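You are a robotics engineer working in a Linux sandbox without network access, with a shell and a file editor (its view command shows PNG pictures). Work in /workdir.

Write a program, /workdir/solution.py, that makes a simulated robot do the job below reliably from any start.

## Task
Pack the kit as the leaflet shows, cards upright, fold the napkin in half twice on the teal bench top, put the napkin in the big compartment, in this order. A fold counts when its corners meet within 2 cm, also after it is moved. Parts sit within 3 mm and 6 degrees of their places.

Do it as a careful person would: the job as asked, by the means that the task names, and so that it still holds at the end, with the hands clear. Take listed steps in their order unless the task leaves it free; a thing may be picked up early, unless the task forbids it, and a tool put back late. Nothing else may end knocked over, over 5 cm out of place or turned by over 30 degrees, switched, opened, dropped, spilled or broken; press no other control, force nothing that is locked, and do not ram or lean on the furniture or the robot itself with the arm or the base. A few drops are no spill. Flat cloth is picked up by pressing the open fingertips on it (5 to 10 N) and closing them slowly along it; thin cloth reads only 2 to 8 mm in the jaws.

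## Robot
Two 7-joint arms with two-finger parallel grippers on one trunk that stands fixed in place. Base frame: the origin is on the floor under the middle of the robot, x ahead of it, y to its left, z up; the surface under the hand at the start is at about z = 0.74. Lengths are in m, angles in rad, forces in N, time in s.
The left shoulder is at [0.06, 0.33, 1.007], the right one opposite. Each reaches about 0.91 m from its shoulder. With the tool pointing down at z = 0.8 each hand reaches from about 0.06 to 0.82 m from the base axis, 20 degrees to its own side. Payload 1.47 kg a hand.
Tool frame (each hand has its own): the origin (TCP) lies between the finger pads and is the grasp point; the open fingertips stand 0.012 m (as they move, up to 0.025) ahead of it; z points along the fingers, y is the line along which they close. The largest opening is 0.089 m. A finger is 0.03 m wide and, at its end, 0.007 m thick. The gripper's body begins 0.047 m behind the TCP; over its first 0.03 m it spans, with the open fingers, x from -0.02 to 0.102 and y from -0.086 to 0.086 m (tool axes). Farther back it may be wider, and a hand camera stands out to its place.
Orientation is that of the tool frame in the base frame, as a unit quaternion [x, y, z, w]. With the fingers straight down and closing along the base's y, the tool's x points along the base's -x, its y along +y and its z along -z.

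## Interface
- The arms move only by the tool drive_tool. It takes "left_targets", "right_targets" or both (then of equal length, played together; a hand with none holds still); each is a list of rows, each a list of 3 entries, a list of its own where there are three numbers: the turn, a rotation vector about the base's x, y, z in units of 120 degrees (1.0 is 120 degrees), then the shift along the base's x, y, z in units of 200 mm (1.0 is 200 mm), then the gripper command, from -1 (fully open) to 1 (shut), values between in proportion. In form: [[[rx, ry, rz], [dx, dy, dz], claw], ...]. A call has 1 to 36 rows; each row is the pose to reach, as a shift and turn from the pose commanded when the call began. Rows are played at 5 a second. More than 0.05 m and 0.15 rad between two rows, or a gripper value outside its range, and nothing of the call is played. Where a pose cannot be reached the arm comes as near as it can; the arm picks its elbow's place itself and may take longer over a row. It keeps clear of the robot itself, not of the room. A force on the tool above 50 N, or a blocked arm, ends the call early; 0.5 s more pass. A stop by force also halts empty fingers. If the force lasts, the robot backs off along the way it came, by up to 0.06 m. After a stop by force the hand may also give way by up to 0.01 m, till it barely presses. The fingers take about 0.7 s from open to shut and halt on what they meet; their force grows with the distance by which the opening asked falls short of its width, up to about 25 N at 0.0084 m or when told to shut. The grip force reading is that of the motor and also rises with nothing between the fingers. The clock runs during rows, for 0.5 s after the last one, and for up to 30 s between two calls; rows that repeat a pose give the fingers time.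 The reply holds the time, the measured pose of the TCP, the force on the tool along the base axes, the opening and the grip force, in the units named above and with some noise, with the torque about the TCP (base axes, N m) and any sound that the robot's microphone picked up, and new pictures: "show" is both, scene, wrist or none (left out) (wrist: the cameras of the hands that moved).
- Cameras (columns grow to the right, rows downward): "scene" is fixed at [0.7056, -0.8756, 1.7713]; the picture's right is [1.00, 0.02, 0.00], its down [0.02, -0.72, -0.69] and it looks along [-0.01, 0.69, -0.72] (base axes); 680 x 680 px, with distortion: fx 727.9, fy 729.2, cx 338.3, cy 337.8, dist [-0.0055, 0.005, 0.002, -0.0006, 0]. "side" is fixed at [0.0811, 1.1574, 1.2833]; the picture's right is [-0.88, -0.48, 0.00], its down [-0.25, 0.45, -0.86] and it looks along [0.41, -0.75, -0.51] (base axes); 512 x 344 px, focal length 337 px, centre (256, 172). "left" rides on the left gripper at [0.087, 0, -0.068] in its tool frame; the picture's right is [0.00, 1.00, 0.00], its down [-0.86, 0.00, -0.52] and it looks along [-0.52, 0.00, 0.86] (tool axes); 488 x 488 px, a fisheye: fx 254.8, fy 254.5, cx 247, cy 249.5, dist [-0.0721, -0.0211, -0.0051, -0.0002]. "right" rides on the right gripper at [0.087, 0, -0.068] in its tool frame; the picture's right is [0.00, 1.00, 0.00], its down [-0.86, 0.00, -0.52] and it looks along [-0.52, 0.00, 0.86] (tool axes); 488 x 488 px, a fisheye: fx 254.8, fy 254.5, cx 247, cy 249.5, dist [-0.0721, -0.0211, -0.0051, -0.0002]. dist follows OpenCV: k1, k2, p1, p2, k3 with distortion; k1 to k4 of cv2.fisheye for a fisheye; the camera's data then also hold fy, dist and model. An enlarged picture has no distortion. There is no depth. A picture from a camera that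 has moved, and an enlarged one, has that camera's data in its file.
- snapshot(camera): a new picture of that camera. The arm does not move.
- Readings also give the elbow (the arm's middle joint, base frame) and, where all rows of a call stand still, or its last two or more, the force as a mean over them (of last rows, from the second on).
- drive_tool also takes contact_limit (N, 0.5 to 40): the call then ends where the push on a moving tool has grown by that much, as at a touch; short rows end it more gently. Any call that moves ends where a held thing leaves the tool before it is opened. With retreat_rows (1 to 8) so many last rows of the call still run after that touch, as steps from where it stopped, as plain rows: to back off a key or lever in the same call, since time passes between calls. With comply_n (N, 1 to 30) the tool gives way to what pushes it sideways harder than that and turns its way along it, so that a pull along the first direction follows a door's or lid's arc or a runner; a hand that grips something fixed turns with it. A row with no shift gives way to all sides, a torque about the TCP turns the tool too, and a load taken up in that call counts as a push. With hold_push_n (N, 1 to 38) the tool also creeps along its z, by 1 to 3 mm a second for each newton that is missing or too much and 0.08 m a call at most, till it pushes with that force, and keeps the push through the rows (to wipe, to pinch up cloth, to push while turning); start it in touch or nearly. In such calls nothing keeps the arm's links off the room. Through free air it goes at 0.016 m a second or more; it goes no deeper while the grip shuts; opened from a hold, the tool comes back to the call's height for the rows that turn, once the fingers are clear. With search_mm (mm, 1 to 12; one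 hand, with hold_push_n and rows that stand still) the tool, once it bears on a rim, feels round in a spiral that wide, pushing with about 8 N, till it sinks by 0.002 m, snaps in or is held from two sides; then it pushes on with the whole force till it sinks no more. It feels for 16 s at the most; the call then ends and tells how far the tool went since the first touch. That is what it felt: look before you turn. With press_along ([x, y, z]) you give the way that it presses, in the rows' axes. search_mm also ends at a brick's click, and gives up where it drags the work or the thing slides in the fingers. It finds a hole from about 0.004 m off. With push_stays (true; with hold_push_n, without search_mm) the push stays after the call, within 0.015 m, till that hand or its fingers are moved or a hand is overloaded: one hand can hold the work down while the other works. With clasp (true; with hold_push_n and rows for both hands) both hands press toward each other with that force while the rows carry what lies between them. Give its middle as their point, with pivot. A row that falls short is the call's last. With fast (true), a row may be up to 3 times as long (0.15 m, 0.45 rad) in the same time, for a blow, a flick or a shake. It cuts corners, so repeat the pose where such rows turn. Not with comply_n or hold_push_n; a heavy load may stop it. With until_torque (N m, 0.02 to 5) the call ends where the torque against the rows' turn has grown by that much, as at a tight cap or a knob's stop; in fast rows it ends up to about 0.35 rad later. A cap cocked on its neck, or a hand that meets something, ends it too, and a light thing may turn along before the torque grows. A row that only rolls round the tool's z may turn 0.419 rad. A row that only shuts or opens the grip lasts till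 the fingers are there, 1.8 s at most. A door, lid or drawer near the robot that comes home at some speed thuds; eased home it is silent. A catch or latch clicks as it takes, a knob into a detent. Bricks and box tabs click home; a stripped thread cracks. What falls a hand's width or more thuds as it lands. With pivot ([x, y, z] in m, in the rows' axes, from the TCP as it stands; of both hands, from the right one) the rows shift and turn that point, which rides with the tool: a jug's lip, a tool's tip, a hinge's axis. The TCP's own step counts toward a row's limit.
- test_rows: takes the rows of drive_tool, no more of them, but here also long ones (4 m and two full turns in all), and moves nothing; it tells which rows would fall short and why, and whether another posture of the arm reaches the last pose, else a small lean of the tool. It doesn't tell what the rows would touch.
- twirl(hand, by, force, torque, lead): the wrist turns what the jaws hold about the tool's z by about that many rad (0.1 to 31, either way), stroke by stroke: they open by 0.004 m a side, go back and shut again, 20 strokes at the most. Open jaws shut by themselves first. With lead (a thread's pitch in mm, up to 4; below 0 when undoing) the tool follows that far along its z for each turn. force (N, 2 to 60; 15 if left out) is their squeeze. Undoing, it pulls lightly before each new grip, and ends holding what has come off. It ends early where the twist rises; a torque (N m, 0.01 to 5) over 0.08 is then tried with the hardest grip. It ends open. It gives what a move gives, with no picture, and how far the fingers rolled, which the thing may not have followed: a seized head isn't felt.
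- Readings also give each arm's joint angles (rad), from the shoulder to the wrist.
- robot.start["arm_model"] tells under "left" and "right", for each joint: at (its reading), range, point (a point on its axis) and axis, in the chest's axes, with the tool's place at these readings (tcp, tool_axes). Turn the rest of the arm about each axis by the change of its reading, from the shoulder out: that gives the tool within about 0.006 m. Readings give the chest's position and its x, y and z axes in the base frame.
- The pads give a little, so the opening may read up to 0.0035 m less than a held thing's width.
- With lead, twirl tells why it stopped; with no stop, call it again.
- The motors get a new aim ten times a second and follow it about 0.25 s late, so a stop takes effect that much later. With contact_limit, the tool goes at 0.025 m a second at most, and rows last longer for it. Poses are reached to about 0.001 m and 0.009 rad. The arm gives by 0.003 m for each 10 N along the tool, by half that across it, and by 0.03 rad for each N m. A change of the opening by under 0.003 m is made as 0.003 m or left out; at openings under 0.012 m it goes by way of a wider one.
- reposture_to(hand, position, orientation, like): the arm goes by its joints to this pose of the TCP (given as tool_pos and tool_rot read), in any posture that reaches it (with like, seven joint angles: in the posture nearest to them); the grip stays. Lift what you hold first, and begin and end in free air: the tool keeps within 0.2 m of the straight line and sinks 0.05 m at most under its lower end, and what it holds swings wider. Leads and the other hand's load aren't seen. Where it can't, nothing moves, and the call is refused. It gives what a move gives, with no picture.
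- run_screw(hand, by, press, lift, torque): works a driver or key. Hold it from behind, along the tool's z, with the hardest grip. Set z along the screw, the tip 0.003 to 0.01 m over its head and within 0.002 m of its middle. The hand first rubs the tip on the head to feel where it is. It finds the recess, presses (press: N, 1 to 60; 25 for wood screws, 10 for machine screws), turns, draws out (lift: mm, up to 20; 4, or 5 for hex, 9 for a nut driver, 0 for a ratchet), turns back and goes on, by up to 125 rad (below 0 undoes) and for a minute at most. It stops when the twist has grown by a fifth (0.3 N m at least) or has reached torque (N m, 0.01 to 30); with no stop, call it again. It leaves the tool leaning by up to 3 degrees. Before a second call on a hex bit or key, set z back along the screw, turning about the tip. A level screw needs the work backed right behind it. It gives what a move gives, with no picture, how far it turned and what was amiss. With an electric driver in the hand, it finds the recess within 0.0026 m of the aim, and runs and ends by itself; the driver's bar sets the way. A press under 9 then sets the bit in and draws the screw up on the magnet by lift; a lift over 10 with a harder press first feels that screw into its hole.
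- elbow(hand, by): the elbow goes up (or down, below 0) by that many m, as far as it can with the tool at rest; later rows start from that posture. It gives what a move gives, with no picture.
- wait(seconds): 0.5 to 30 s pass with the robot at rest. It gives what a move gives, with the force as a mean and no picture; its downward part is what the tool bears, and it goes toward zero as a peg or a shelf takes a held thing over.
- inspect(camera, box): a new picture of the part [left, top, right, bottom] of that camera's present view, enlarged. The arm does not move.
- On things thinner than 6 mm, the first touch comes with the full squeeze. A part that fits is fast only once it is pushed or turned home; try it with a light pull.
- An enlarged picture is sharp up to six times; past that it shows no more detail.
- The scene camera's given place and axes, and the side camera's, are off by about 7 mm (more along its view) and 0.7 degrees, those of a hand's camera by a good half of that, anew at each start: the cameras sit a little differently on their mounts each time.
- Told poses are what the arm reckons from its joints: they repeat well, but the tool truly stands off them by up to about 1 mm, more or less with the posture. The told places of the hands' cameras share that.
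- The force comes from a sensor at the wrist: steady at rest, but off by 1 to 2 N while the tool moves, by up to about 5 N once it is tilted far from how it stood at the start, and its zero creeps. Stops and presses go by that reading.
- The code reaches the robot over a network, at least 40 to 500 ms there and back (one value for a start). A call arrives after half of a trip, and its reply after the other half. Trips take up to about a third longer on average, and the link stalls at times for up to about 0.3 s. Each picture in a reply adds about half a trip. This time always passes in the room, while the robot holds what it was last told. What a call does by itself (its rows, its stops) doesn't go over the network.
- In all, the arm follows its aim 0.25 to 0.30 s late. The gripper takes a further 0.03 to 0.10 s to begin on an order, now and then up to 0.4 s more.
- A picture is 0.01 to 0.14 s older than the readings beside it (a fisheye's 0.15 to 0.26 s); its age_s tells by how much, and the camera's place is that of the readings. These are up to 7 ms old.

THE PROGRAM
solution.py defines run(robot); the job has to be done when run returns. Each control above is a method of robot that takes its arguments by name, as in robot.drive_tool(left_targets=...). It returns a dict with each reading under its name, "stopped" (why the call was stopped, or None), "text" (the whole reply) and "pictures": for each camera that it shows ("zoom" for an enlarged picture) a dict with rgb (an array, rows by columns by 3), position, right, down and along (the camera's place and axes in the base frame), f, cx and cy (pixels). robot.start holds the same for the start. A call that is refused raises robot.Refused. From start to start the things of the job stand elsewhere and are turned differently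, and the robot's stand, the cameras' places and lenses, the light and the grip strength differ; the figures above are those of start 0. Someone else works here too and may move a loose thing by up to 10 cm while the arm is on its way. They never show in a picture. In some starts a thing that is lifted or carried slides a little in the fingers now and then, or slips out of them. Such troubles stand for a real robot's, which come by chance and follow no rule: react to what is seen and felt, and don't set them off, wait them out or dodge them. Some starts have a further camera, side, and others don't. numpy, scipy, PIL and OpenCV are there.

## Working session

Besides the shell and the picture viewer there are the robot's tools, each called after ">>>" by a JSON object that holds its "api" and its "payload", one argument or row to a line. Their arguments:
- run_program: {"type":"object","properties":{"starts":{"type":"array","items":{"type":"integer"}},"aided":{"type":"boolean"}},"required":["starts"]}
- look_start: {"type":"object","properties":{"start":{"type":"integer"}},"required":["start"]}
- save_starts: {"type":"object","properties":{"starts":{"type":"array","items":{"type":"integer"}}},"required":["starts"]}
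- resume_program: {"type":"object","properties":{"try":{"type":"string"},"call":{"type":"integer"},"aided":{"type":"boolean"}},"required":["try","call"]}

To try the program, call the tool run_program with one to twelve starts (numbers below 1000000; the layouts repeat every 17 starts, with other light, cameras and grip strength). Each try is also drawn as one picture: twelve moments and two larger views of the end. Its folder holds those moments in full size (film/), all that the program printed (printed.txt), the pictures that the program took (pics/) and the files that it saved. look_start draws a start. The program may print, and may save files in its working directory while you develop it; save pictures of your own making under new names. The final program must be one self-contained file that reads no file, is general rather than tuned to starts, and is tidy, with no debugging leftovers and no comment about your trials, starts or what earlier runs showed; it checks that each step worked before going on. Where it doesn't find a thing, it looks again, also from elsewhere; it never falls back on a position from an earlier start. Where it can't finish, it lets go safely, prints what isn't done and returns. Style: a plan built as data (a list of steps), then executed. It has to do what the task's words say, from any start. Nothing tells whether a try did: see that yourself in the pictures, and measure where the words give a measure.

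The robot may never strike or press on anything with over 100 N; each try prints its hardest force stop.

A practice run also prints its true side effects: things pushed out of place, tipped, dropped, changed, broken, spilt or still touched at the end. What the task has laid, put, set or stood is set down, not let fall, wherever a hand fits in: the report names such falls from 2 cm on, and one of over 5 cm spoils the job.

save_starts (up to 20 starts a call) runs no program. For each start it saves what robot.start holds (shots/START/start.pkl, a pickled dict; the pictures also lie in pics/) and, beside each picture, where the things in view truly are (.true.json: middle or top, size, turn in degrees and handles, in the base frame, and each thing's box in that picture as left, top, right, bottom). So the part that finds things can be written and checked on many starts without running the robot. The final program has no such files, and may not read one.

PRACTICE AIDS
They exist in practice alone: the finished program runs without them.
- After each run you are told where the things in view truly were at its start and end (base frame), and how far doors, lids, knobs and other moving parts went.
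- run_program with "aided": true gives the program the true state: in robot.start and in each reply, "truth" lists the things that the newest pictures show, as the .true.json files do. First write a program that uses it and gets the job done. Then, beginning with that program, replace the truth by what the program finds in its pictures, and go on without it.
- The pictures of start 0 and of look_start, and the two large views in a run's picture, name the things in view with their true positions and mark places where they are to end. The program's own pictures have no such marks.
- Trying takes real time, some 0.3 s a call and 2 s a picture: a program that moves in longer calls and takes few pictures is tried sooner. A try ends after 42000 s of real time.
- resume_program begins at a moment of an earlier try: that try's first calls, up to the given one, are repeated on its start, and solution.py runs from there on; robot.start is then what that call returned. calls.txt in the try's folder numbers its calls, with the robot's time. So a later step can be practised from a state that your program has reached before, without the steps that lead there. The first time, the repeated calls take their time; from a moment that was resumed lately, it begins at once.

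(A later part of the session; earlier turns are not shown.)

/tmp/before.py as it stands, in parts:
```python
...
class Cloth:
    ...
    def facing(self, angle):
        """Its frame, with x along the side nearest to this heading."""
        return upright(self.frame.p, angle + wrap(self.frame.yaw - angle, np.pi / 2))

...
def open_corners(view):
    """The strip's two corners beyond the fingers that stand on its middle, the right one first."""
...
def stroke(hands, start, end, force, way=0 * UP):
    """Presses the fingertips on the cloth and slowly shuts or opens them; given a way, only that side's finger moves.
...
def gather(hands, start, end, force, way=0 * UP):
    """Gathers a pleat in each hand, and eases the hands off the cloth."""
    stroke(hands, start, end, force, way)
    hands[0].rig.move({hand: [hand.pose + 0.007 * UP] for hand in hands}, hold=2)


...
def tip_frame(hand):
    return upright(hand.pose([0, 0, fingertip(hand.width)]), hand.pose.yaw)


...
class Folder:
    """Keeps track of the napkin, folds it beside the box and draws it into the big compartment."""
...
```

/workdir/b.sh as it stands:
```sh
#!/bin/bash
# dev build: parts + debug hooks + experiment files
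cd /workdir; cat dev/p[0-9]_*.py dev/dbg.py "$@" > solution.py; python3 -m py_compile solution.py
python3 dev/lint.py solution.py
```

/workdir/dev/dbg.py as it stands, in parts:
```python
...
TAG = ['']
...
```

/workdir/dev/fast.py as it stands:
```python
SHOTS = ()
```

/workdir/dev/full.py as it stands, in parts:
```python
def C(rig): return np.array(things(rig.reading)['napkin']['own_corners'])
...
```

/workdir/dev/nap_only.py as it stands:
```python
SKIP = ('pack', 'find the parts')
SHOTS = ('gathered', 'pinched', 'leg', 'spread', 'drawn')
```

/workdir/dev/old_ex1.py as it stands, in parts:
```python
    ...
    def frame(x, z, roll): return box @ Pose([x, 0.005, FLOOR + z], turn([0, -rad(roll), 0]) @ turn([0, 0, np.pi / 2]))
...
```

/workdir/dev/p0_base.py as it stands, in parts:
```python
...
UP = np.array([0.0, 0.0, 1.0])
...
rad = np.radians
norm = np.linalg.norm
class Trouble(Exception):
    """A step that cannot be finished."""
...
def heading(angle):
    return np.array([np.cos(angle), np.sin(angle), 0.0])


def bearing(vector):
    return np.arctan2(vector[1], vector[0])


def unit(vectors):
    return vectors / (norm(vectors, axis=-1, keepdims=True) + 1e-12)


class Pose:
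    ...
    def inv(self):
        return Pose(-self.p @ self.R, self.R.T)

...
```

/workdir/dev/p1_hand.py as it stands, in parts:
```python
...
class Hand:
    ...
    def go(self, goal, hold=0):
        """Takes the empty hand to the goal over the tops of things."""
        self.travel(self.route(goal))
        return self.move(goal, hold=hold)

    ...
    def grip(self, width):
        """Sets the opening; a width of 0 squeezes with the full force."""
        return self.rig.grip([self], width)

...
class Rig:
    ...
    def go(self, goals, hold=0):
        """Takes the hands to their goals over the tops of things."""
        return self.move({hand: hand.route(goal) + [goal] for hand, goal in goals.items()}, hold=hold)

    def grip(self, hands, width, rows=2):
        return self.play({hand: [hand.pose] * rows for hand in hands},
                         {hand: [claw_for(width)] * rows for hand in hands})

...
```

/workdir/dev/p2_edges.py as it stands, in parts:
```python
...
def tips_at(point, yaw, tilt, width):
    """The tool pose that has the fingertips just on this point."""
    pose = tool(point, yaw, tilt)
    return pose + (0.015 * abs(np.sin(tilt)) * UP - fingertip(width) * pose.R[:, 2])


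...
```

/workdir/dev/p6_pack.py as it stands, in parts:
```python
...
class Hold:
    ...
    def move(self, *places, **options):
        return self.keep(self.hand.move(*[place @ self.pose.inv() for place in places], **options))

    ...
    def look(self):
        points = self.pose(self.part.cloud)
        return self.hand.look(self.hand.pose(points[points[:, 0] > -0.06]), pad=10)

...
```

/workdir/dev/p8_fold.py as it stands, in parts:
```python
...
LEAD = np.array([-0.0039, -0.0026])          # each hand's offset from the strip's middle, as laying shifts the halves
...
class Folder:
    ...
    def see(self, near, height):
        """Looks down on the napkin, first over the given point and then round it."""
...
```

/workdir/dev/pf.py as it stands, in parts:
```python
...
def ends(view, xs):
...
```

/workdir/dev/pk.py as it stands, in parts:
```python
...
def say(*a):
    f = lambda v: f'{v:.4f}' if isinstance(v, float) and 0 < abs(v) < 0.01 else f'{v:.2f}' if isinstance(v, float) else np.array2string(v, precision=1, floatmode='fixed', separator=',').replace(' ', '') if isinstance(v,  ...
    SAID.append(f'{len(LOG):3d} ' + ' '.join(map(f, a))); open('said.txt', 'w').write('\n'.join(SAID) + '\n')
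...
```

View /tmp/m1.png

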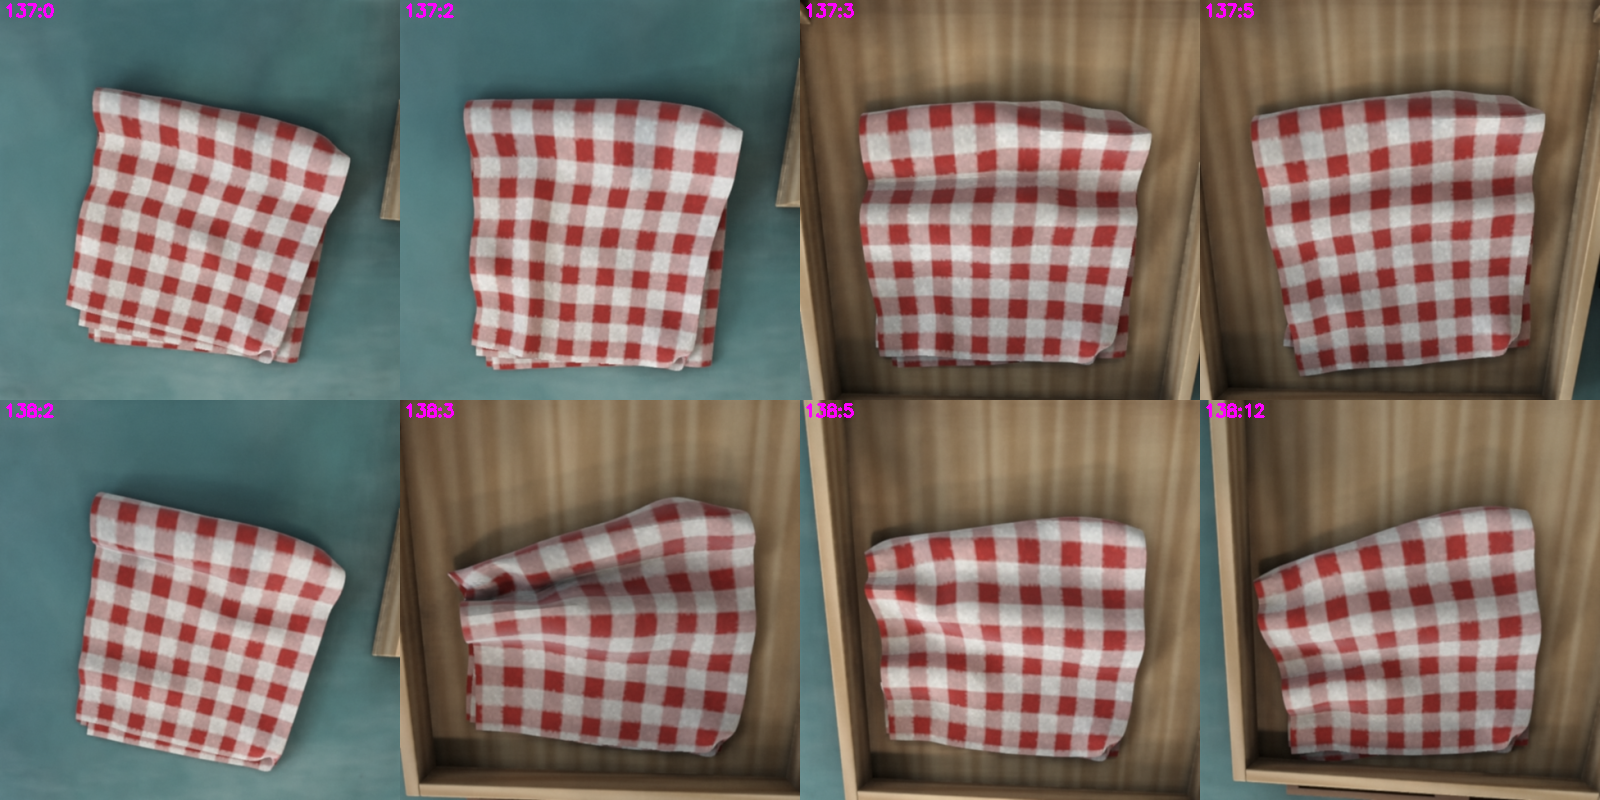

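```bash
cd /workdir; cat > dev/ex3.py <<'EOF'

I = lambda v: str((np.array(v) * 1000).round().astype(int).tolist()).replace(' ', '')
def nip(folder, f, t, overlap=0.005, a=0.025, force=5, tilt=12):
    hand = folder.rig.left; h, l = t[np.argmin(t @ [1, 1, 0])], t[np.argmax(t @ [1, 1, 0])]; span = (l - h) @ [1, 1, 0] / 2
    B = f(l + [a, -overlap - span * a / 0.3, 0]); A = f(h + [overlap + span * a / 0.3, -a, 0])
    width = norm(B - A) - 0.007; yaw = bearing(B - A) - np.pi / 2
    pose = tips_at((A + B) / 2 + (folder.level + 0.005) * UP - 0.015 * np.cos(rad(tilt)) * heading(yaw), yaw, -rad(tilt), width)
    hand.grip(width); hand.go(pose + 0.04 * UP); hand.move(pose, pace=0.02)
    stroke([hand], width, 0.016, force)
def lug(folder, f, t, size, opening, overlap, force=6, tilt=6, case=1):
    hand = folder.rig.left; shift = f.R @ size; back = 0.016 + opening / 2; corner = np.array([max(t[1:3, 0]), max(t[1:3, 1]), 0])
    if case == 1: point, yaw = f(corner + [back, 0.015 - overlap, 0]), f.yaw + np.pi / 2
    else: point, yaw, tilt = f(corner + [0.02, -0.008 - opening / 2, 0]), f.yaw, 0
    pose = tips_at(point + (folder.level + 0.006) * UP, yaw, rad(tilt), opening)
    hand.grip(opening); hand.go(pose + 0.04 * UP); hand.move(pose, pace=0.02)
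    gather([hand], opening, 0, force); low = hand.pose; width = hand.width
    hand.move(low + 0.003 * UP, low + (0.003 * UP + shift), low + (shift - 0.003 * UP), pace=0.006)
    stroke([hand], 0, opening, force)
    return width
def tighten(self, allowed):
    first = self.rng.integers(5)
    for k in range(7):
        TAG[0] = 'z'; self.hand.look(self.cloth.outline, pad=12); TAG[0] = ''
        f = self.cloth.facing(0); t = f.inv()(C(self.rig)) * [1, 1, 0]; low = (t[0] + t[3]) / 2; size = (low - t[2]).clip(-0.014, 0.014); kind = (first + k) % 5; w = 0
        if norm(size) < 0.007: size = np.array([0.012, 0.012, 0]) * self.rng.choice([-1, 1]); kind = kind or 1
        if kind == 0: nip(self, f, t)
        else: w = lug(self, f, t, size, *[None, (0.04, 0.018), (0.056, 0.018), (0.026, 0.018), (0.03, 0, 6, 0, 2)][kind])
        self.rig.left.move(self.rig.left.pose + 0.04 * UP); self.see(self.cloth.frame.p, 0.28)
        u = f.inv()(C(self.rig)); now = (u[0] + u[3]) / 2
        say('W', ['nip', 'w40', 'w56', 'w26', 'y30'][kind], I(w), 'L1L2', I((t - low)[1:3, :2]), 'by', I(size[:2]), 'moved', I((u - now - t + low)[1:3, :2]), 'all', I((now - low)[:2]), 'MAX', I(norm(u - u[:, None], axis=-1).max()))
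    raise Trouble('done')
Folder.tighten = tighten
_find = Folder.find
def find(self):
    self.rng = np.random.default_rng(int(self.rig.robot.start['left_tool_pos'][0] * 1e4)); bias = self.rng.choice([-0.005, -0.004, 0.006]); LEAD[0] += bias; say('BIAS', bias * 1000); _find(self)
Folder.find = find
_pm = pinch_middle
def pinch_middle(rig, along):
    out = _pm(rig, along); rig.move({h: [h.pose + 0.015 * UP] for h in rig.hands}, hold=2); ends = open_corners(rig.left.look())
    say('BIAS after', np.array([(ends.mean(0) - tip_frame(hand).p) @ unit(ends[0] - ends[1]) for hand in rig.hands]) * 1000); return out
EOF
./b.sh dev/pk.py dev/full.py dev/nap_only.py dev/fast.py dev/ex3.py; grep -A22 "== put" runs/115_start138/said.txt | cut -c5-150 | grep -v lies
```

```text
== put the napkin in the big compartment 300
excess [-12.7,-14.2,7.5,-4.5]
 arrived [np.float64(0.5), np.float64(0.8)]
 stroke None [(0.0179, 0.8, 13.0), (0.0175, 1.2, 11.9)] 5
pinch [('left', 0.0179, 1.0), ('right', 0.0167, 0.1)]
gathered SQUARE along [13,7,6] across [-10,-4,-1] MAX 16 0.15 330
 stroke None [(0.0076, 16.8, 7.0), (0.0099, 23.9, 7.1)] 5
pinch [('left', 0.0076, 16.5), ('right', 0.0099, 23.4)]
pinched SQUARE along [13,10,9] across [-7,-2,1] MAX 15 0.11 340
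leg SQUARE along [12,10,11] across [-4,2,5] MAX 13 0.11 351
 stroke None [(0.0855, 0.9, 2.1), (0.0847, 1.0, 2.3)] 5
spread SQUARE along [-1,-3,-3] across [-2,3,6] MAX 9 0.19 357
== smooth it there 357
drawn SQUARE along [-1,-4,-4] across [-2,4,6] MAX 9 0.19 365
seen SQUARE along [-2,-4,-5] across [-1,4,6] MAX 8 0.20 382
== tighten its fold there 382
seen SQUARE along [-1,-2,1] across [-2,3,0] MAX 5 0.21 406
W 1 o20 f9 t6 w40 from [[2,4,5],[-1,4,6]] by [12,12] moved [[0,-1,-2,-6],[10,9,9,4]] MAX 5
seen SQUARE along [-2,-3,1] across [-1,3,0] MAX 5 0.20 430
W 1 o20 f9 t6 w40 from [[1,2,-1],[-2,3,0]] by [12,12] moved [[6,7,7,6],[12,13,12,12]] MAX 5
seen SQUARE along [-3,-8,-1] across [0,5,3] MAX 10 0.21 454
W 1 o20 f4 t6 w40 from [[2,3,-1],[-1,3,0]] by [-12,-12] moved [[-14,-13,-9,-12],[-12,-11,-10,-9]] MAX 10
```

>>> {"api": "run_program", "payload": {
  "starts": [137,138,139,140,141,142,143,144],
  "aided": true
}}

```text
start 137: the program ran to its end; ended at 469 s after 292 calls; force stops 0; side effects: none; picture: runs/116_start137/film.png
truly, at the start (base frame, m): gift box middle [0.61, -0.001, 0.758], turned -91.0 degrees; dill seed jar middle [0.83, -0.345, 0.773], turned 126.0 degrees; mustard seed jar middle [0.333, -0.166, 0.773], turned 85.0 degrees; chilli flake jar middle [0.607, -0.228, 0.773], turned -103.0 degrees; peppercorn jar middle [0.505, -0.236, 0.773], turned 97.0 degrees; garlic bulb middle [0.425, -0.362, 0.766], turned -34.0 degrees; salt pot middle [0.545, -0.326, 0.769], turned -143.0 degrees; vinegar bottle middle [0.655, -0.311, 0.793], turned 87.0 degrees; wooden tamper middle [0.759, -0.345, 0.785], turned -44.0 degrees; box divider middle [0.639, -0.154, 0.767], turned 0.0 degrees; gift card middle [0.809,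 -0.154, 0.773], turned 0.0 degrees; kit price ticket middle [0.71, -0.23, 0.769], turned -117.0 degrees; napkin middle [0.607, 0.375, 0.742], its own corners [[0.41, 0.469, 0.741], [0.513, 0.181, 0.741], [0.805, 0.278, 0.741], [0.699, 0.575, 0.741]], 92% lying open; teal bench top top [0.613, 0.14, 0.74], turned -90.0 degrees; big compartment top [0.554, -0.001, 0.746], turned -91.0 degrees; cup tread middle [0.488, -0.76, 0.746], turned -90.0 degrees
truly, at the end (base frame, m): gift box middle [0.61, -0.001, 0.758], turned -91.0 degrees; dill seed jar middle [0.83, -0.345, 0.773], turned 126.0 degrees; mustard seed jar middle [0.333, -0.166, 0.773], turned 85.0 degrees; chilli flake jar middle [0.607, -0.228, 0.773], turned -103.0 degrees; peppercorn jar middle [0.505, -0.236, 0.773], turned 97.0 degrees; garlic bulb middle [0.425, -0.362, 0.766], turned -34.0 degrees; salt pot middle [0.545, -0.326, 0.769], turned -143.0 degrees; vinegar bottle middle [0.655, -0.311, 0.793], turned 87.0 degrees; wooden tamper middle [0.759, -0.345, 0.785], turned -44.0 degrees; box divider middle [0.639, -0.154, 0.767], turned 0.0 degrees; gift card middle [0.809, -0.154, 0.773], turned 0.0 degrees; kit price ticket middle [0.71, -0.23, 0.769], turned -117.0 degrees; napkin middle [0.411, 0.233, 0.745], its own corners [[0.349, 0.313, 0.741], [0.339, 0.311, 0.747], [0.353, 0.316, 0.743], [0.344, 0.307, 0.741]], 25% lying open; teal bench top top [0.613, 0.14, 0.74], turned -90.0 degrees; big compartment top [0.554, -0.001, 0.746], turned -91.0 degrees; cup tread middle [0.488, -0.76, 0.746], turned -90.0 degrees
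TROUBLE tighten the second fold done

start 138: the program ran to its end; ended at 441 s after 290 calls; force stops 0; side effects: none; picture: runs/116_start138/film.png
truly, at the start (base frame, m): gift box middle [0.568, 0.052, 0.758], turned -92.0 degrees; dill seed jar middle [0.302, -0.126, 0.773], turned 165.0 degrees; mustard seed jar middle [0.623, -0.242, 0.773], turned 55.0 degrees; chilli flake jar middle [0.612, -0.331, 0.773], turned 174.0 degrees; peppercorn jar middle [0.555, -0.254, 0.773], turned 91.0 degrees; garlic bulb middle [0.38, -0.127, 0.766], turned 72.0 degrees; salt pot middle [0.54, -0.164, 0.769], turned -179.0 degrees; vinegar bottle middle [0.884, -0.172, 0.793], turned -49.0 degrees; wooden tamper middle [0.701, -0.195, 0.785], turned 160.0 degrees; box divider middle [0.595, -0.109, 0.767], turned -1.0 degrees; gift card middle [0.765, -0.112, 0.773], turned -1.0 degrees; kit price ticket middle [0.794, -0.246, 0.769], turned -89.0 degrees; napkin middle [0.586, 0.447, 0.742], its own corners [[0.391, 0.543, 0.741], [0.49, 0.254, 0.741], [0.783, 0.348, 0.741], [0.68, 0.645, 0.741]], 93% lying open; teal bench top top [0.613, 0.19, 0.74], turned -90.0 degrees; big compartment top [0.512, 0.054, 0.746], turned -92.0 degrees; cup tread middle [0.488, -0.71, 0.746], turned -90.0 degrees
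truly, at the end (base frame, m): gift box middle [0.568, 0.052, 0.758], turned -92.0 degrees; dill seed jar middle [0.302, -0.126, 0.773], turned 165.0 degrees; mustard seed jar middle [0.623, -0.242, 0.773], turned 55.0 degrees; chilli flake jar middle [0.612, -0.331, 0.773], turned 174.0 degrees; peppercorn jar middle [0.555, -0.254, 0.773], turned 91.0 degrees; garlic bulb middle [0.38, -0.127, 0.766], turned 72.0 degrees; salt pot middle [0.54, -0.164, 0.769], turned -179.0 degrees; vinegar bottle middle [0.884, -0.172, 0.793], turned -49.0 degrees; wooden tamper middle [0.701, -0.195, 0.785], turned 160.0 degrees; box divider middle [0.595, -0.109, 0.767], turned -1.0 degrees; gift card middle [0.765, -0.112, 0.773], turned -1.0 degrees; kit price ticket middle [0.794, -0.246, 0.769], turned -89.0 degrees; napkin middle [0.391, 0.308, 0.744], its own corners [[0.319, 0.374, 0.741], [0.313, 0.389, 0.741], [0.33, 0.382, 0.741], [0.33, 0.368, 0.742]], 27% lying open; teal bench top top [0.613, 0.19, 0.74], turned -90.0 degrees; big compartment top [0.512, 0.054, 0.746], turned -92.0 degrees; cup tread middle [0.488, -0.71, 0.746], turned -90.0 degrees
TROUBLE tighten the second fold done

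start 139: the program ran to its end; ended at 577 s after 305 calls; force stops 0; side effects: none; picture: runs/116_start139/film.png
truly, at the start (base frame, m): gift box middle [0.51, -0.079, 0.758], turned -89.0 degrees; dill seed jar middle [0.599, -0.325, 0.773], turned 15.0 degrees; mustard seed jar middle [0.759, -0.476, 0.773], turned -62.0 degrees; chilli flake jar middle [0.596, -0.38, 0.773], turned 160.0 degrees; peppercorn jar middle [0.459, -0.283, 0.773], turned -54.0 degrees; garlic bulb middle [0.688, -0.356, 0.766], turned -167.0 degrees; salt pot middle [0.444, -0.487, 0.769], turned 60.0 degrees; vinegar bottle middle [0.577, -0.496, 0.793], turned 111.0 degrees; wooden tamper middle [0.905, -0.324, 0.785], turned 159.0 degrees; box divider middle [0.629, -0.26, 0.767], turned 1.0 degrees; gift card middle [0.799, -0.258, 0.773], turned 1.0 degrees; kit price ticket middle [0.759, -0.338, 0.769], turned -105.0 degrees; napkin middle [0.637, 0.262, 0.742], its own corners [[0.471, 0.403, 0.741], [0.497, 0.098, 0.741], [0.803, 0.117, 0.741], [0.777, 0.431, 0.741]], 93% lying open; teal bench top top [0.613, 0.04, 0.74], turned -90.0 degrees; big compartment top [0.454, -0.081, 0.746], turned -89.0 degrees; cup tread middle [0.488, -0.86, 0.746], turned -90.0 degrees
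truly, at the end (base frame, m): gift box middle [0.51, -0.079, 0.758], turned -89.0 degrees; dill seed jar middle [0.599, -0.325, 0.773], turned 15.0 degrees; mustard seed jar middle [0.759, -0.476, 0.773], turned -62.0 degrees; chilli flake jar middle [0.596, -0.38, 0.773], turned 160.0 degrees; peppercorn jar middle [0.459, -0.283, 0.773], turned -54.0 degrees; garlic bulb middle [0.688, -0.356, 0.766], turned -167.0 degrees; salt pot middle [0.444, -0.487, 0.769], turned 60.0 degrees; vinegar bottle middle [0.577, -0.496, 0.793], turned 111.0 degrees; wooden tamper middle [0.905, -0.324, 0.785], turned 159.0 degrees; box divider middle [0.629, -0.26, 0.767], turned 1.0 degrees; gift card middle [0.799, -0.258, 0.773], turned 1.0 degrees; kit price ticket middle [0.759, -0.338, 0.769], turned -105.0 degrees; napkin middle [0.458, 0.164, 0.744], its own corners [[0.417, 0.253, 0.741], [0.436, 0.268, 0.742], [0.41, 0.259, 0.743], [0.417, 0.252, 0.742]], 27% lying open; teal bench top top [0.613, 0.04, 0.74], turned -90.0 degrees; big compartment top [0.454, -0.081, 0.746], turned -89.0 degrees; cup tread middle [0.488, -0.86, 0.746], turned -90.0 degrees
TROUBLE tighten the second fold done

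start 140: the program ran to its end; ended at 417 s after 277 calls; force stops 0; side effects: none; picture: runs/116_start140/film.png
truly, at the start (base frame, m): gift box middle [0.631, -0.161, 0.758], turned -90.0 degrees; dill seed jar middle [0.597, -0.43, 0.773], turned 55.0 degrees; mustard seed jar middle [0.303, -0.295, 0.773], turned -2.0 degrees; chilli flake jar middle [0.916, -0.206, 0.773], turned -141.0 degrees; peppercorn jar middle [0.402, -0.322, 0.773], turned 72.0 degrees; garlic bulb middle [0.419, -0.427, 0.766], turned -168.0 degrees; salt pot middle [0.703, -0.442, 0.769], turned 52.0 degrees; vinegar bottle middle [0.656, -0.549, 0.793], turned -92.0 degrees; wooden tamper middle [0.495, -0.56, 0.785], turned 176.0 degrees; box divider middle [0.576, -0.321, 0.767], turned 1.0 degrees; gift card middle [0.746, -0.319, 0.773], turned 1.0 degrees; kit price ticket middle [0.822, -0.39, 0.769], turned -72.0 degrees; napkin middle [0.563, 0.199, 0.742], its own corners [[0.405, 0.349, 0.741], [0.414, 0.043, 0.741], [0.721, 0.045, 0.741], [0.712, 0.36, 0.741]], 92% lying open; teal bench top top [0.613, -0.01, 0.74], turned -90.0 degrees; big compartment top [0.575, -0.161, 0.746], turned -90.0 degrees; divider rack middle [0.631, -0.321, 0.748], turned 1.0 degrees
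truly, at the end (base frame, m): gift box middle [0.631, -0.161, 0.758], turned -90.0 degrees; dill seed jar middle [0.597, -0.43, 0.773], turned 55.0 degrees; mustard seed jar middle [0.303, -0.295, 0.773], turned -2.0 degrees; chilli flake jar middle [0.916, -0.206, 0.773], turned -141.0 degrees; peppercorn jar middle [0.402, -0.322, 0.773], turned 72.0 degrees; garlic bulb middle [0.419, -0.427, 0.766], turned -168.0 degrees; salt pot middle [0.703, -0.442, 0.769], turned 52.0 degrees; vinegar bottle middle [0.656, -0.549, 0.793], turned -92.0 degrees; wooden tamper middle [0.495, -0.56, 0.785], turned 176.0 degrees; box divider middle [0.576, -0.321, 0.767], turned 1.0 degrees; gift card middle [0.746, -0.319, 0.773], turned 1.0 degrees; kit price ticket middle [0.822, -0.39, 0.769], turned -72.0 degrees; napkin middle [0.466, 0.079, 0.745], its own corners [[0.413, 0.16, 0.743], [0.42, 0.174, 0.742], [0.403, 0.168, 0.746], [0.408, 0.159, 0.743]], 26% lying open; teal bench top top [0.613, -0.01, 0.74], turned -90.0 degrees; big compartment top [0.575, -0.161, 0.746], turned -90.0 degrees; cup tread middle [0.488, -0.91, 0.746], turned -90.0 degrees
TROUBLE tighten the second fold done

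start 141: the program ran to its end; ended at 554 s after 294 calls; force stops 0; side effects: none; picture: runs/116_start141/film.png
truly, at the start (base frame, m): gift box middle [0.574, -0.039, 0.758], turned -84.0 degrees; dill seed jar middle [0.405, -0.261, 0.773], turned 38.0 degrees; mustard seed jar middle [0.468, -0.295, 0.773], turned 16.0 degrees; chilli flake jar middle [0.883, -0.318, 0.773], turned -31.0 degrees; peppercorn jar middle [0.678, -0.428, 0.773], turned 133.0 degrees; garlic bulb middle [0.609, -0.289, 0.766], turned -140.0 degrees; salt pot middle [0.714, -0.364, 0.769], turned -67.0 degrees; vinegar bottle middle [0.514, -0.371, 0.793], turned 132.0 degrees; wooden tamper middle [0.534, -0.297, 0.785], turned -97.0 degrees; box divider middle [0.569, -0.213, 0.767], turned 2.0 degrees; gift card middle [0.739, -0.208, 0.773], turned 2.0 degrees; kit price ticket middle [0.818, -0.291, 0.769], turned -69.0 degrees; napkin middle [0.607, 0.343, 0.742], its own corners [[0.428, 0.467, 0.741], [0.483, 0.167, 0.741], [0.787, 0.216, 0.741], [0.729, 0.525, 0.741]], 92% lying open; teal bench top top [0.613, 0.09, 0.74], turned -90.0 degrees; big compartment top [0.518, -0.044, 0.746], turned -84.0 degrees; cup tread middle [0.488, -0.81, 0.746], turned -90.0 degrees
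truly, at the end (base frame, m): gift box middle [0.574, -0.039, 0.758], turned -84.0 degrees; dill seed jar middle [0.405, -0.261, 0.773], turned 38.0 degrees; mustard seed jar middle [0.468, -0.295, 0.773], turned 16.0 degrees; chilli flake jar middle [0.883, -0.318, 0.773], turned -31.0 degrees; peppercorn jar middle [0.678, -0.428, 0.773], turned 133.0 degrees; garlic bulb middle [0.609, -0.289, 0.766], turned -140.0 degrees; salt pot middle [0.714, -0.364, 0.769], turned -67.0 degrees; vinegar bottle middle [0.514, -0.371, 0.793], turned 132.0 degrees; wooden tamper middle [0.534, -0.297, 0.785], turned -97.0 degrees; box divider middle [0.569, -0.213, 0.767], turned 2.0 degrees; gift card middle [0.739, -0.208, 0.773], turned 2.0 degrees; kit price ticket middle [0.818, -0.291, 0.769], turned -69.0 degrees; napkin middle [0.447, 0.24, 0.744], its own corners [[0.408, 0.333, 0.741], [0.442, 0.347, 0.741], [0.418, 0.342, 0.742], [0.407, 0.332, 0.741]], 27% lying open; teal bench top top [0.613, 0.09, 0.74], turned -90.0 degrees; big compartment top [0.518, -0.044, 0.746], turned -84.0 degrees; cup tread middle [0.488, -0.81, 0.746], turned -90.0 degrees
TROUBLE tighten the second fold done

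start 142: the program ran to its end; ended at 536 s after 294 calls; force stops 0; side effects: none; picture: runs/116_start142/film.png
truly, at the start (base frame, m): gift box middle [0.583, -0.058, 0.758], turned -88.0 degrees; dill seed jar middle [0.415, -0.346, 0.773], turned 85.0 degrees; mustard seed jar middle [0.558, -0.281, 0.773], turned 135.0 degrees; chilli flake jar middle [0.852, -0.201, 0.773], turned -104.0 degrees; peppercorn jar middle [0.643, -0.349, 0.773], turned 100.0 degrees; garlic bulb middle [0.716, -0.377, 0.766], turned 59.0 degrees; salt pot middle [0.292, -0.299, 0.769], turned -120.0 degrees; vinegar bottle middle [0.54, -0.346, 0.793], turned -172.0 degrees; wooden tamper middle [0.341, -0.135, 0.785], turned 136.0 degrees; box divider middle [0.584, -0.217, 0.767], turned 0.0 degrees; gift card middle [0.754, -0.216, 0.773], turned 0.0 degrees; kit price ticket middle [0.841, -0.297, 0.769], turned -97.0 degrees; napkin middle [0.631, 0.345, 0.742], its own corners [[0.456, 0.475, 0.741], [0.501, 0.172, 0.741], [0.806, 0.211, 0.741], [0.759, 0.523, 0.741]], 92% lying open; teal bench top top [0.613, 0.09, 0.74], turned -90.0 degrees; big compartment top [0.527, -0.06, 0.746], turned -88.0 degrees; divider rack middle [0.639, -0.217, 0.748], turned 0.0 degrees
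truly, at the end (base frame, m): gift box middle [0.583, -0.058, 0.758], turned -88.0 degrees; dill seed jar middle [0.415, -0.346, 0.773], turned 85.0 degrees; mustard seed jar middle [0.558, -0.281, 0.773], turned 135.0 degrees; chilli flake jar middle [0.852, -0.201, 0.773], turned -104.0 degrees; peppercorn jar middle [0.643, -0.349, 0.773], turned 100.0 degrees; garlic bulb middle [0.716, -0.377, 0.766], turned 59.0 degrees; salt pot middle [0.292, -0.299, 0.769], turned -120.0 degrees; vinegar bottle middle [0.54, -0.346, 0.793], turned -172.0 degrees; wooden tamper middle [0.341, -0.135, 0.785], turned 136.0 degrees; box divider middle [0.584, -0.217, 0.767], turned 0.0 degrees; gift card middle [0.754, -0.216, 0.773], turned 0.0 degrees; kit price ticket middle [0.841, -0.297, 0.769], turned -97.0 degrees; napkin middle [0.42, 0.189, 0.743], its own corners [[0.349, 0.259, 0.741], [0.346, 0.251, 0.744], [0.355, 0.274, 0.742], [0.349, 0.259, 0.742]], 26% lying open; teal bench top top [0.613, 0.09, 0.74], turned -90.0 degrees; big compartment top [0.527, -0.06, 0.746], turned -88.0 degrees; cup tread middle [0.488, -0.81, 0.746], turned -90.0 degrees
TROUBLE tighten the second fold done

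start 143: the program ran to its end; ended at 566 s after 294 calls; force stops 0; side effects: none; picture: runs/116_start143/film.png
truly, at the start (base frame, m): gift box middle [0.615, -0.036, 0.758], turned -93.0 degrees; dill seed jar middle [0.425, -0.27, 0.773], turned 75.0 degrees; mustard seed jar middle [0.622, -0.28, 0.773], turned -47.0 degrees; chilli flake jar middle [0.569, -0.386, 0.773], turned -154.0 degrees; peppercorn jar middle [0.343, -0.272, 0.773], turned -38.0 degrees; garlic bulb middle [0.344, -0.366, 0.766], turned 99.0 degrees; salt pot middle [0.73, -0.449, 0.769], turned -83.0 degrees; vinegar bottle middle [0.682, -0.278, 0.793], turned -2.0 degrees; wooden tamper middle [0.843, -0.338, 0.785], turned 63.0 degrees; box divider middle [0.632, -0.208, 0.767], turned -4.0 degrees; gift card middle [0.802, -0.219, 0.773], turned -4.0 degrees; kit price ticket middle [0.739, -0.362, 0.769], turned -92.0 degrees; napkin middle [0.626, 0.312, 0.742], its own corners [[0.454, 0.445, 0.741], [0.493, 0.142, 0.741], [0.799, 0.175, 0.741], [0.758, 0.488, 0.741]], 93% lying open; teal bench top top [0.613, 0.09, 0.74], turned -90.0 degrees; big compartment top [0.559, -0.033, 0.746], turned -93.0 degrees; cup tread middle [0.488, -0.81, 0.746], turned -90.0 degrees
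truly, at the end (base frame, m): gift box middle [0.615, -0.036, 0.758], turned -93.0 degrees; dill seed jar middle [0.425, -0.27, 0.773], turned 75.0 degrees; mustard seed jar middle [0.622, -0.28, 0.773], turned -47.0 degrees; chilli flake jar middle [0.569, -0.386, 0.773], turned -154.0 degrees; peppercorn jar middle [0.343, -0.272, 0.773], turned -38.0 degrees; garlic bulb middle [0.344, -0.366, 0.766], turned 99.0 degrees; salt pot middle [0.73, -0.449, 0.769], turned -83.0 degrees; vinegar bottle middle [0.682, -0.278, 0.793], turned -2.0 degrees; wooden tamper middle [0.843, -0.338, 0.785], turned 63.0 degrees; box divider middle [0.632, -0.208, 0.767], turned -4.0 degrees; gift card middle [0.802, -0.219, 0.773], turned -4.0 degrees; kit price ticket middle [0.739, -0.362, 0.769], turned -92.0 degrees; napkin middle [0.404, 0.199, 0.743], its own corners [[0.328, 0.263, 0.741], [0.325, 0.271, 0.747], [0.336, 0.287, 0.742], [0.326, 0.259, 0.741]], 26% lying open; teal bench top top [0.613, 0.09, 0.74], turned -90.0 degrees; big compartment top [0.559, -0.033, 0.746], turned -93.0 degrees; cup tread middle [0.488, -0.81, 0.746], turned -90.0 degrees
TROUBLE tighten the second fold done

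start 144: the program ran to its end; ended at 449 s after 285 calls; force stops 0; side effects: none; picture: runs/116_start144/film.png
truly, at the start (base frame, m): gift box middle [0.64, -0.07, 0.758], turned -89.0 degrees; dill seed jar middle [0.586, -0.343, 0.773], turned -137.0 degrees; mustard seed jar middle [0.695, -0.336, 0.773], turned -77.0 degrees; chilli flake jar middle [0.517, -0.428, 0.773], turned 149.0 degrees; peppercorn jar middle [0.58, -0.509, 0.773], turned 19.0 degrees; garlic bulb middle [0.849, -0.426, 0.766], turned -35.0 degrees; salt pot middle [0.871, -0.324, 0.769], turned -84.0 degrees; vinegar bottle middle [0.4, -0.348, 0.793], turned -82.0 degrees; wooden tamper middle [0.448, -0.475, 0.785], turned 58.0 degrees; box divider middle [0.522, -0.263, 0.767], turned -5.0 degrees; gift card middle [0.691, -0.277, 0.773], turned -5.0 degrees; kit price ticket middle [0.741, -0.407, 0.769], turned -68.0 degrees; napkin middle [0.591, 0.266, 0.742], its own corners [[0.431, 0.414, 0.741], [0.444, 0.108, 0.741], [0.751, 0.115, 0.741], [0.738, 0.429, 0.741]], 93% lying open; teal bench top top [0.613, 0.04, 0.74], turned -90.0 degrees; big compartment top [0.584, -0.071, 0.746], turned -89.0 degrees; cup tread middle [0.488, -0.86, 0.746], turned -90.0 degrees
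truly, at the end (base frame, m): gift box middle [0.64, -0.07, 0.758], turned -89.0 degrees; dill seed jar middle [0.586, -0.343, 0.773], turned -137.0 degrees; mustard seed jar middle [0.695, -0.336, 0.773], turned -77.0 degrees; chilli flake jar middle [0.517, -0.428, 0.773], turned 149.0 degrees; peppercorn jar middle [0.58, -0.509, 0.773], turned 19.0 degrees; garlic bulb middle [0.849, -0.426, 0.766], turned -35.0 degrees; salt pot middle [0.871, -0.324, 0.769], turned -84.0 degrees; vinegar bottle middle [0.4, -0.348, 0.793], turned -82.0 degrees; wooden tamper middle [0.448, -0.475, 0.785], turned 58.0 degrees; box divider middle [0.522, -0.263, 0.767], turned -5.0 degrees; gift card middle [0.691, -0.277, 0.773], turned -5.0 degrees; kit price ticket middle [0.741, -0.407, 0.769], turned -68.0 degrees; napkin middle [0.425, 0.167, 0.744], its own corners [[0.343, 0.226, 0.742], [0.336, 0.219, 0.752], [0.349, 0.232, 0.743], [0.342, 0.221, 0.742]], 26% lying open; teal bench top top [0.613, 0.04, 0.74], turned -90.0 degrees; big compartment top [0.584, -0.071, 0.746], turned -89.0 degrees; cup tread middle [0.488, -0.86, 0.746], turned -90.0 degrees
TROUBLE tighten the second fold done
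```

```bash
cd /workdir; for d in runs/116_start*; do echo $d | cut -c15-; grep -h " W \|BIAS\|STOP" $d/said.txt | cut -c5-130 | sed 's/^W //; s/ L1L2 / /; s/ moved / > /'; done
```

```text
137
BIAS -4.00
BIAS after [5.9,-0.8]
w56 8 [[22,19],[6,8]] by [-6,-8] > [[-5,1],[0,2]] all [-1,-10] MAX 29
w26 2 [[18,20],[7,10]] by [-7,-10] > [[-8,-7],[2,2]] all [2,1] MAX 20
y30 2 [[10,13],[9,12]] by [-9,-12] > [[-8,-9],[0,0]] all [0,3] MAX 17
nip 0 [[2,4],[8,12]] by [-8,-12] > [[-1,7],[-4,-3]] all [3,5] MAX 14
w40 2 [[1,12],[4,9]] by [-4,-9] > [[-2,-3],[5,3]] all [-2,0] MAX 18
w56 3 [[-1,9],[9,13]] by [-9,-13] > [[1,-2],[-3,0]] all [-8,-12] MAX 19
w26 2 [[1,7],[8,12]] by [-8,-12] > [[-9,-6],[-2,-6]] all [0,0] MAX 15
138
BIAS 6.00
BIAS after [-5.3,-3.5]
nip 0 [[-2,8],[-15,1]] by [14,-1] > [[-1,4],[3,4]] all [-2,0] MAX 16
w40 3 [[-3,12],[-12,5]] by [12,-5] > [[12,4],[25,3]] all [2,2] MAX 20
w56 3 [[9,15],[13,8]] by [-13,-8] > [[8,13],[4,7]] all [-17,-14] MAX 36
w26 2 [[21,26],[19,12]] by [-14,-12] > [[-12,-11],[-2,-1]] all [-9,-3] MAX 23
y30 2 [[10,14],[17,11]] by [-14,-11] > [[-17,-5],[-10,-4]] all [-3,1] MAX 13
nip 0 [[-6,10],[7,7]] by [-7,-7] > [[-1,6],[-2,4]] all [3,3] MAX 19
w40 2 [[-8,15],[4,12]] by [-4,-12] > [[-4,2],[2,0]] all [-4,-7] MAX 27
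139
BIAS 6.00
BIAS after [-1.9,3.1]
w40 2 [[-2,-1],[-15,-6]] by [14,6] > [[13,7],[1,0]] all [2,0] MAX 28
w56 11 [[11,6],[-15,-7]] by [14,7] > [[-6,0],[-2,2]] all [15,9] MAX 24
w26 1 [[5,6],[-16,-6]] by [14,6] > [[4,5],[0,0]] all [4,1] MAX 30
y30 2 [[8,11],[-16,-7]] by [14,7] > [[9,10],[13,7]] all [10,4] MAX 29
w40 2 [[15,23],[-3,0]] by [-12,-12] > [[6,9],[0,3]] all [-6,-12] MAX 40
w40 2 [[23,30],[-2,3]] by [-12,-12] > [[-20,-12],[-7,-2]] all [8,2] MAX 21
w56 2 [[3,18],[-10,2]] by [10,-2] > [[9,3],[1,2]] all [0,-3] MAX 28
140
BIAS 6.00
BIAS after [-3.2,2.0]
y30 2 [[-3,-6],[-16,-11]] by [14,11] > [[14,10],[2,1]] all [0,-4] MAX 28
nip 0 [[10,5],[-14,-10]] by [14,10] > [[-4,2],[3,2]] all [-2,3] MAX 23
w40 3 [[6,7],[-10,-8]] by [10,8] > [[6,4],[9,13]] all [-2,2] MAX 19
w56 5 [[12,12],[-2,5]] by [-12,-12] > [[2,10],[-8,-3]] all [-9,-16] MAX 31
w26 2 [[16,20],[-9,3]] by [9,-3] > [[3,-1],[-1,0]] all [-2,-1] MAX 34
y30 2 [[19,19],[-10,2]] by [10,-2] > [[1,0],[2,4]] all [5,-4] MAX 32
nip 0 [[19,20],[-9,6]] by [9,-6] > [[-12,-4],[0,2]] all [7,8] MAX 19
141
BIAS 6.00
BIAS after [-5.5,5.3]
w56 10 [[-4,-11],[-16,-18]] by [14,14] > [[-3,2],[0,4]] all [19,17] MAX 21
w26 1 [[-7,-10],[-13,-16]] by [13,14] > [[11,16],[-1,2]] all [0,1] MAX 27
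y30 2 [[4,6],[-13,-14]] by [13,14] > [[14,17],[18,23]] all [2,-2] MAX 30
nip 0 [[16,25],[3,9]] by [-3,-9] > [[-9,-7],[-2,-4]] all [7,11] MAX 20
w40 2 [[6,19],[1,6]] by [12,12] > [[29,26],[16,12]] all [-13,-5] MAX 57
w56 2 [[35,44],[17,18]] by [-14,-14] > [[-11,-15],[-11,-5]] all [15,7] MAX 38
w26 1 [[21,31],[5,13]] by [-5,-13] > [[0,0],[-2,1]] all [-5,-3] MAX 38
142
BIAS -4.00
BIAS after [8.5,0.1]
w26 1 [[29,16],[13,12]] by [-13,-12] > [[-17,-9],[-1,1]] all [0,1] MAX 20
y30 2 [[11,8],[13,13]] by [-13,-13] > [[-10,-6],[-1,0]] all [-7,-3] MAX 18
nip 0 [[2,2],[11,13]] by [-11,-13] > [[2,9],[-5,-4]] all [3,4] MAX 16
w40 2 [[3,12],[6,9]] by [-6,-9] > [[0,0],[5,7]] all [-2,0] MAX 21
w56 8 [[3,12],[11,16]] by [-11,-14] > [[-3,3],[-4,2]] all [-6,-17] MAX 20
w26 2 [[3,15],[9,17]] by [-9,-14] > [[-5,-7],[-5,-1]] all [-4,-2] MAX 17
y30 2 [[-2,8],[5,16]] by [-5,-14] > [[-1,-16],[1,-1]] all [-1,2] MAX 25
143
BIAS -4.00
  STOP 25 None play<stroke<gather<pinch_middle<pinch_middle<fold_second
BIAS after [9.1,0.8]
w40 2 [[28,19],[12,12]] by [-12,-12] > [[-12,-5],[5,4]] all [-1,-2] MAX 26
w56 3 [[16,14],[18,16]] by [-14,-14] > [[-5,7],[-8,4]] all [-13,-23] MAX 24
w26 2 [[13,19],[12,19]] by [-12,-14] > [[-14,-9],[0,4]] all [-1,0] MAX 28
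y30 2 [[-1,11],[11,23]] by [-11,-14] > [[-3,-17],[-7,-12]] all [-3,4] MAX 19
nip 0 [[-4,-6],[4,12]] by [-4,-12] > [[4,11],[-1,4]] all [1,3] MAX 18
w40 2 [[0,6],[2,16]] by [-2,-14] > [[0,-15],[4,6]] all [-2,-1] MAX 32
w56 2 [[1,-9],[6,22]] by [-6,-14] > [[-3,19],[2,5]] all [-2,-16] MAX 30
144
BIAS -5.00
  STOP 1 stopped in row 3 (left hand): the held thing left the tool; the commanded pose is now the measured one play<move<gath
BIAS after [2.7,0.1]
w40 2 [[20,14],[4,7]] by [-4,-7] > [[-3,-2],[13,8]] all [0,0] MAX 23
w56 2 [[17,13],[16,15]] by [-14,-14] > [[-4,5],[-4,3]] all [-15,-16] MAX 25
w26 2 [[15,16],[15,16]] by [-14,-14] > [[-23,-15],[0,-1]] all [2,0] MAX 27
y30 2 [[-8,2],[15,15]] by [-14,-14] > [[-3,-5],[-10,-4]] all [-14,-11] MAX 23
nip 0 [[-12,-2],[6,11]] by [-6,-11] > [[6,8],[-4,1]] all [-3,2] MAX 13
w40 3 [[-6,6],[2,11]] by [-2,-11] > [[5,-9],[10,-6]] all [-6,-2] MAX 17
w56 6 [[-1,-3],[13,5]] by [-13,-5] > [[-6,0],[-5,3]] all [-10,-10] MAX 20
```

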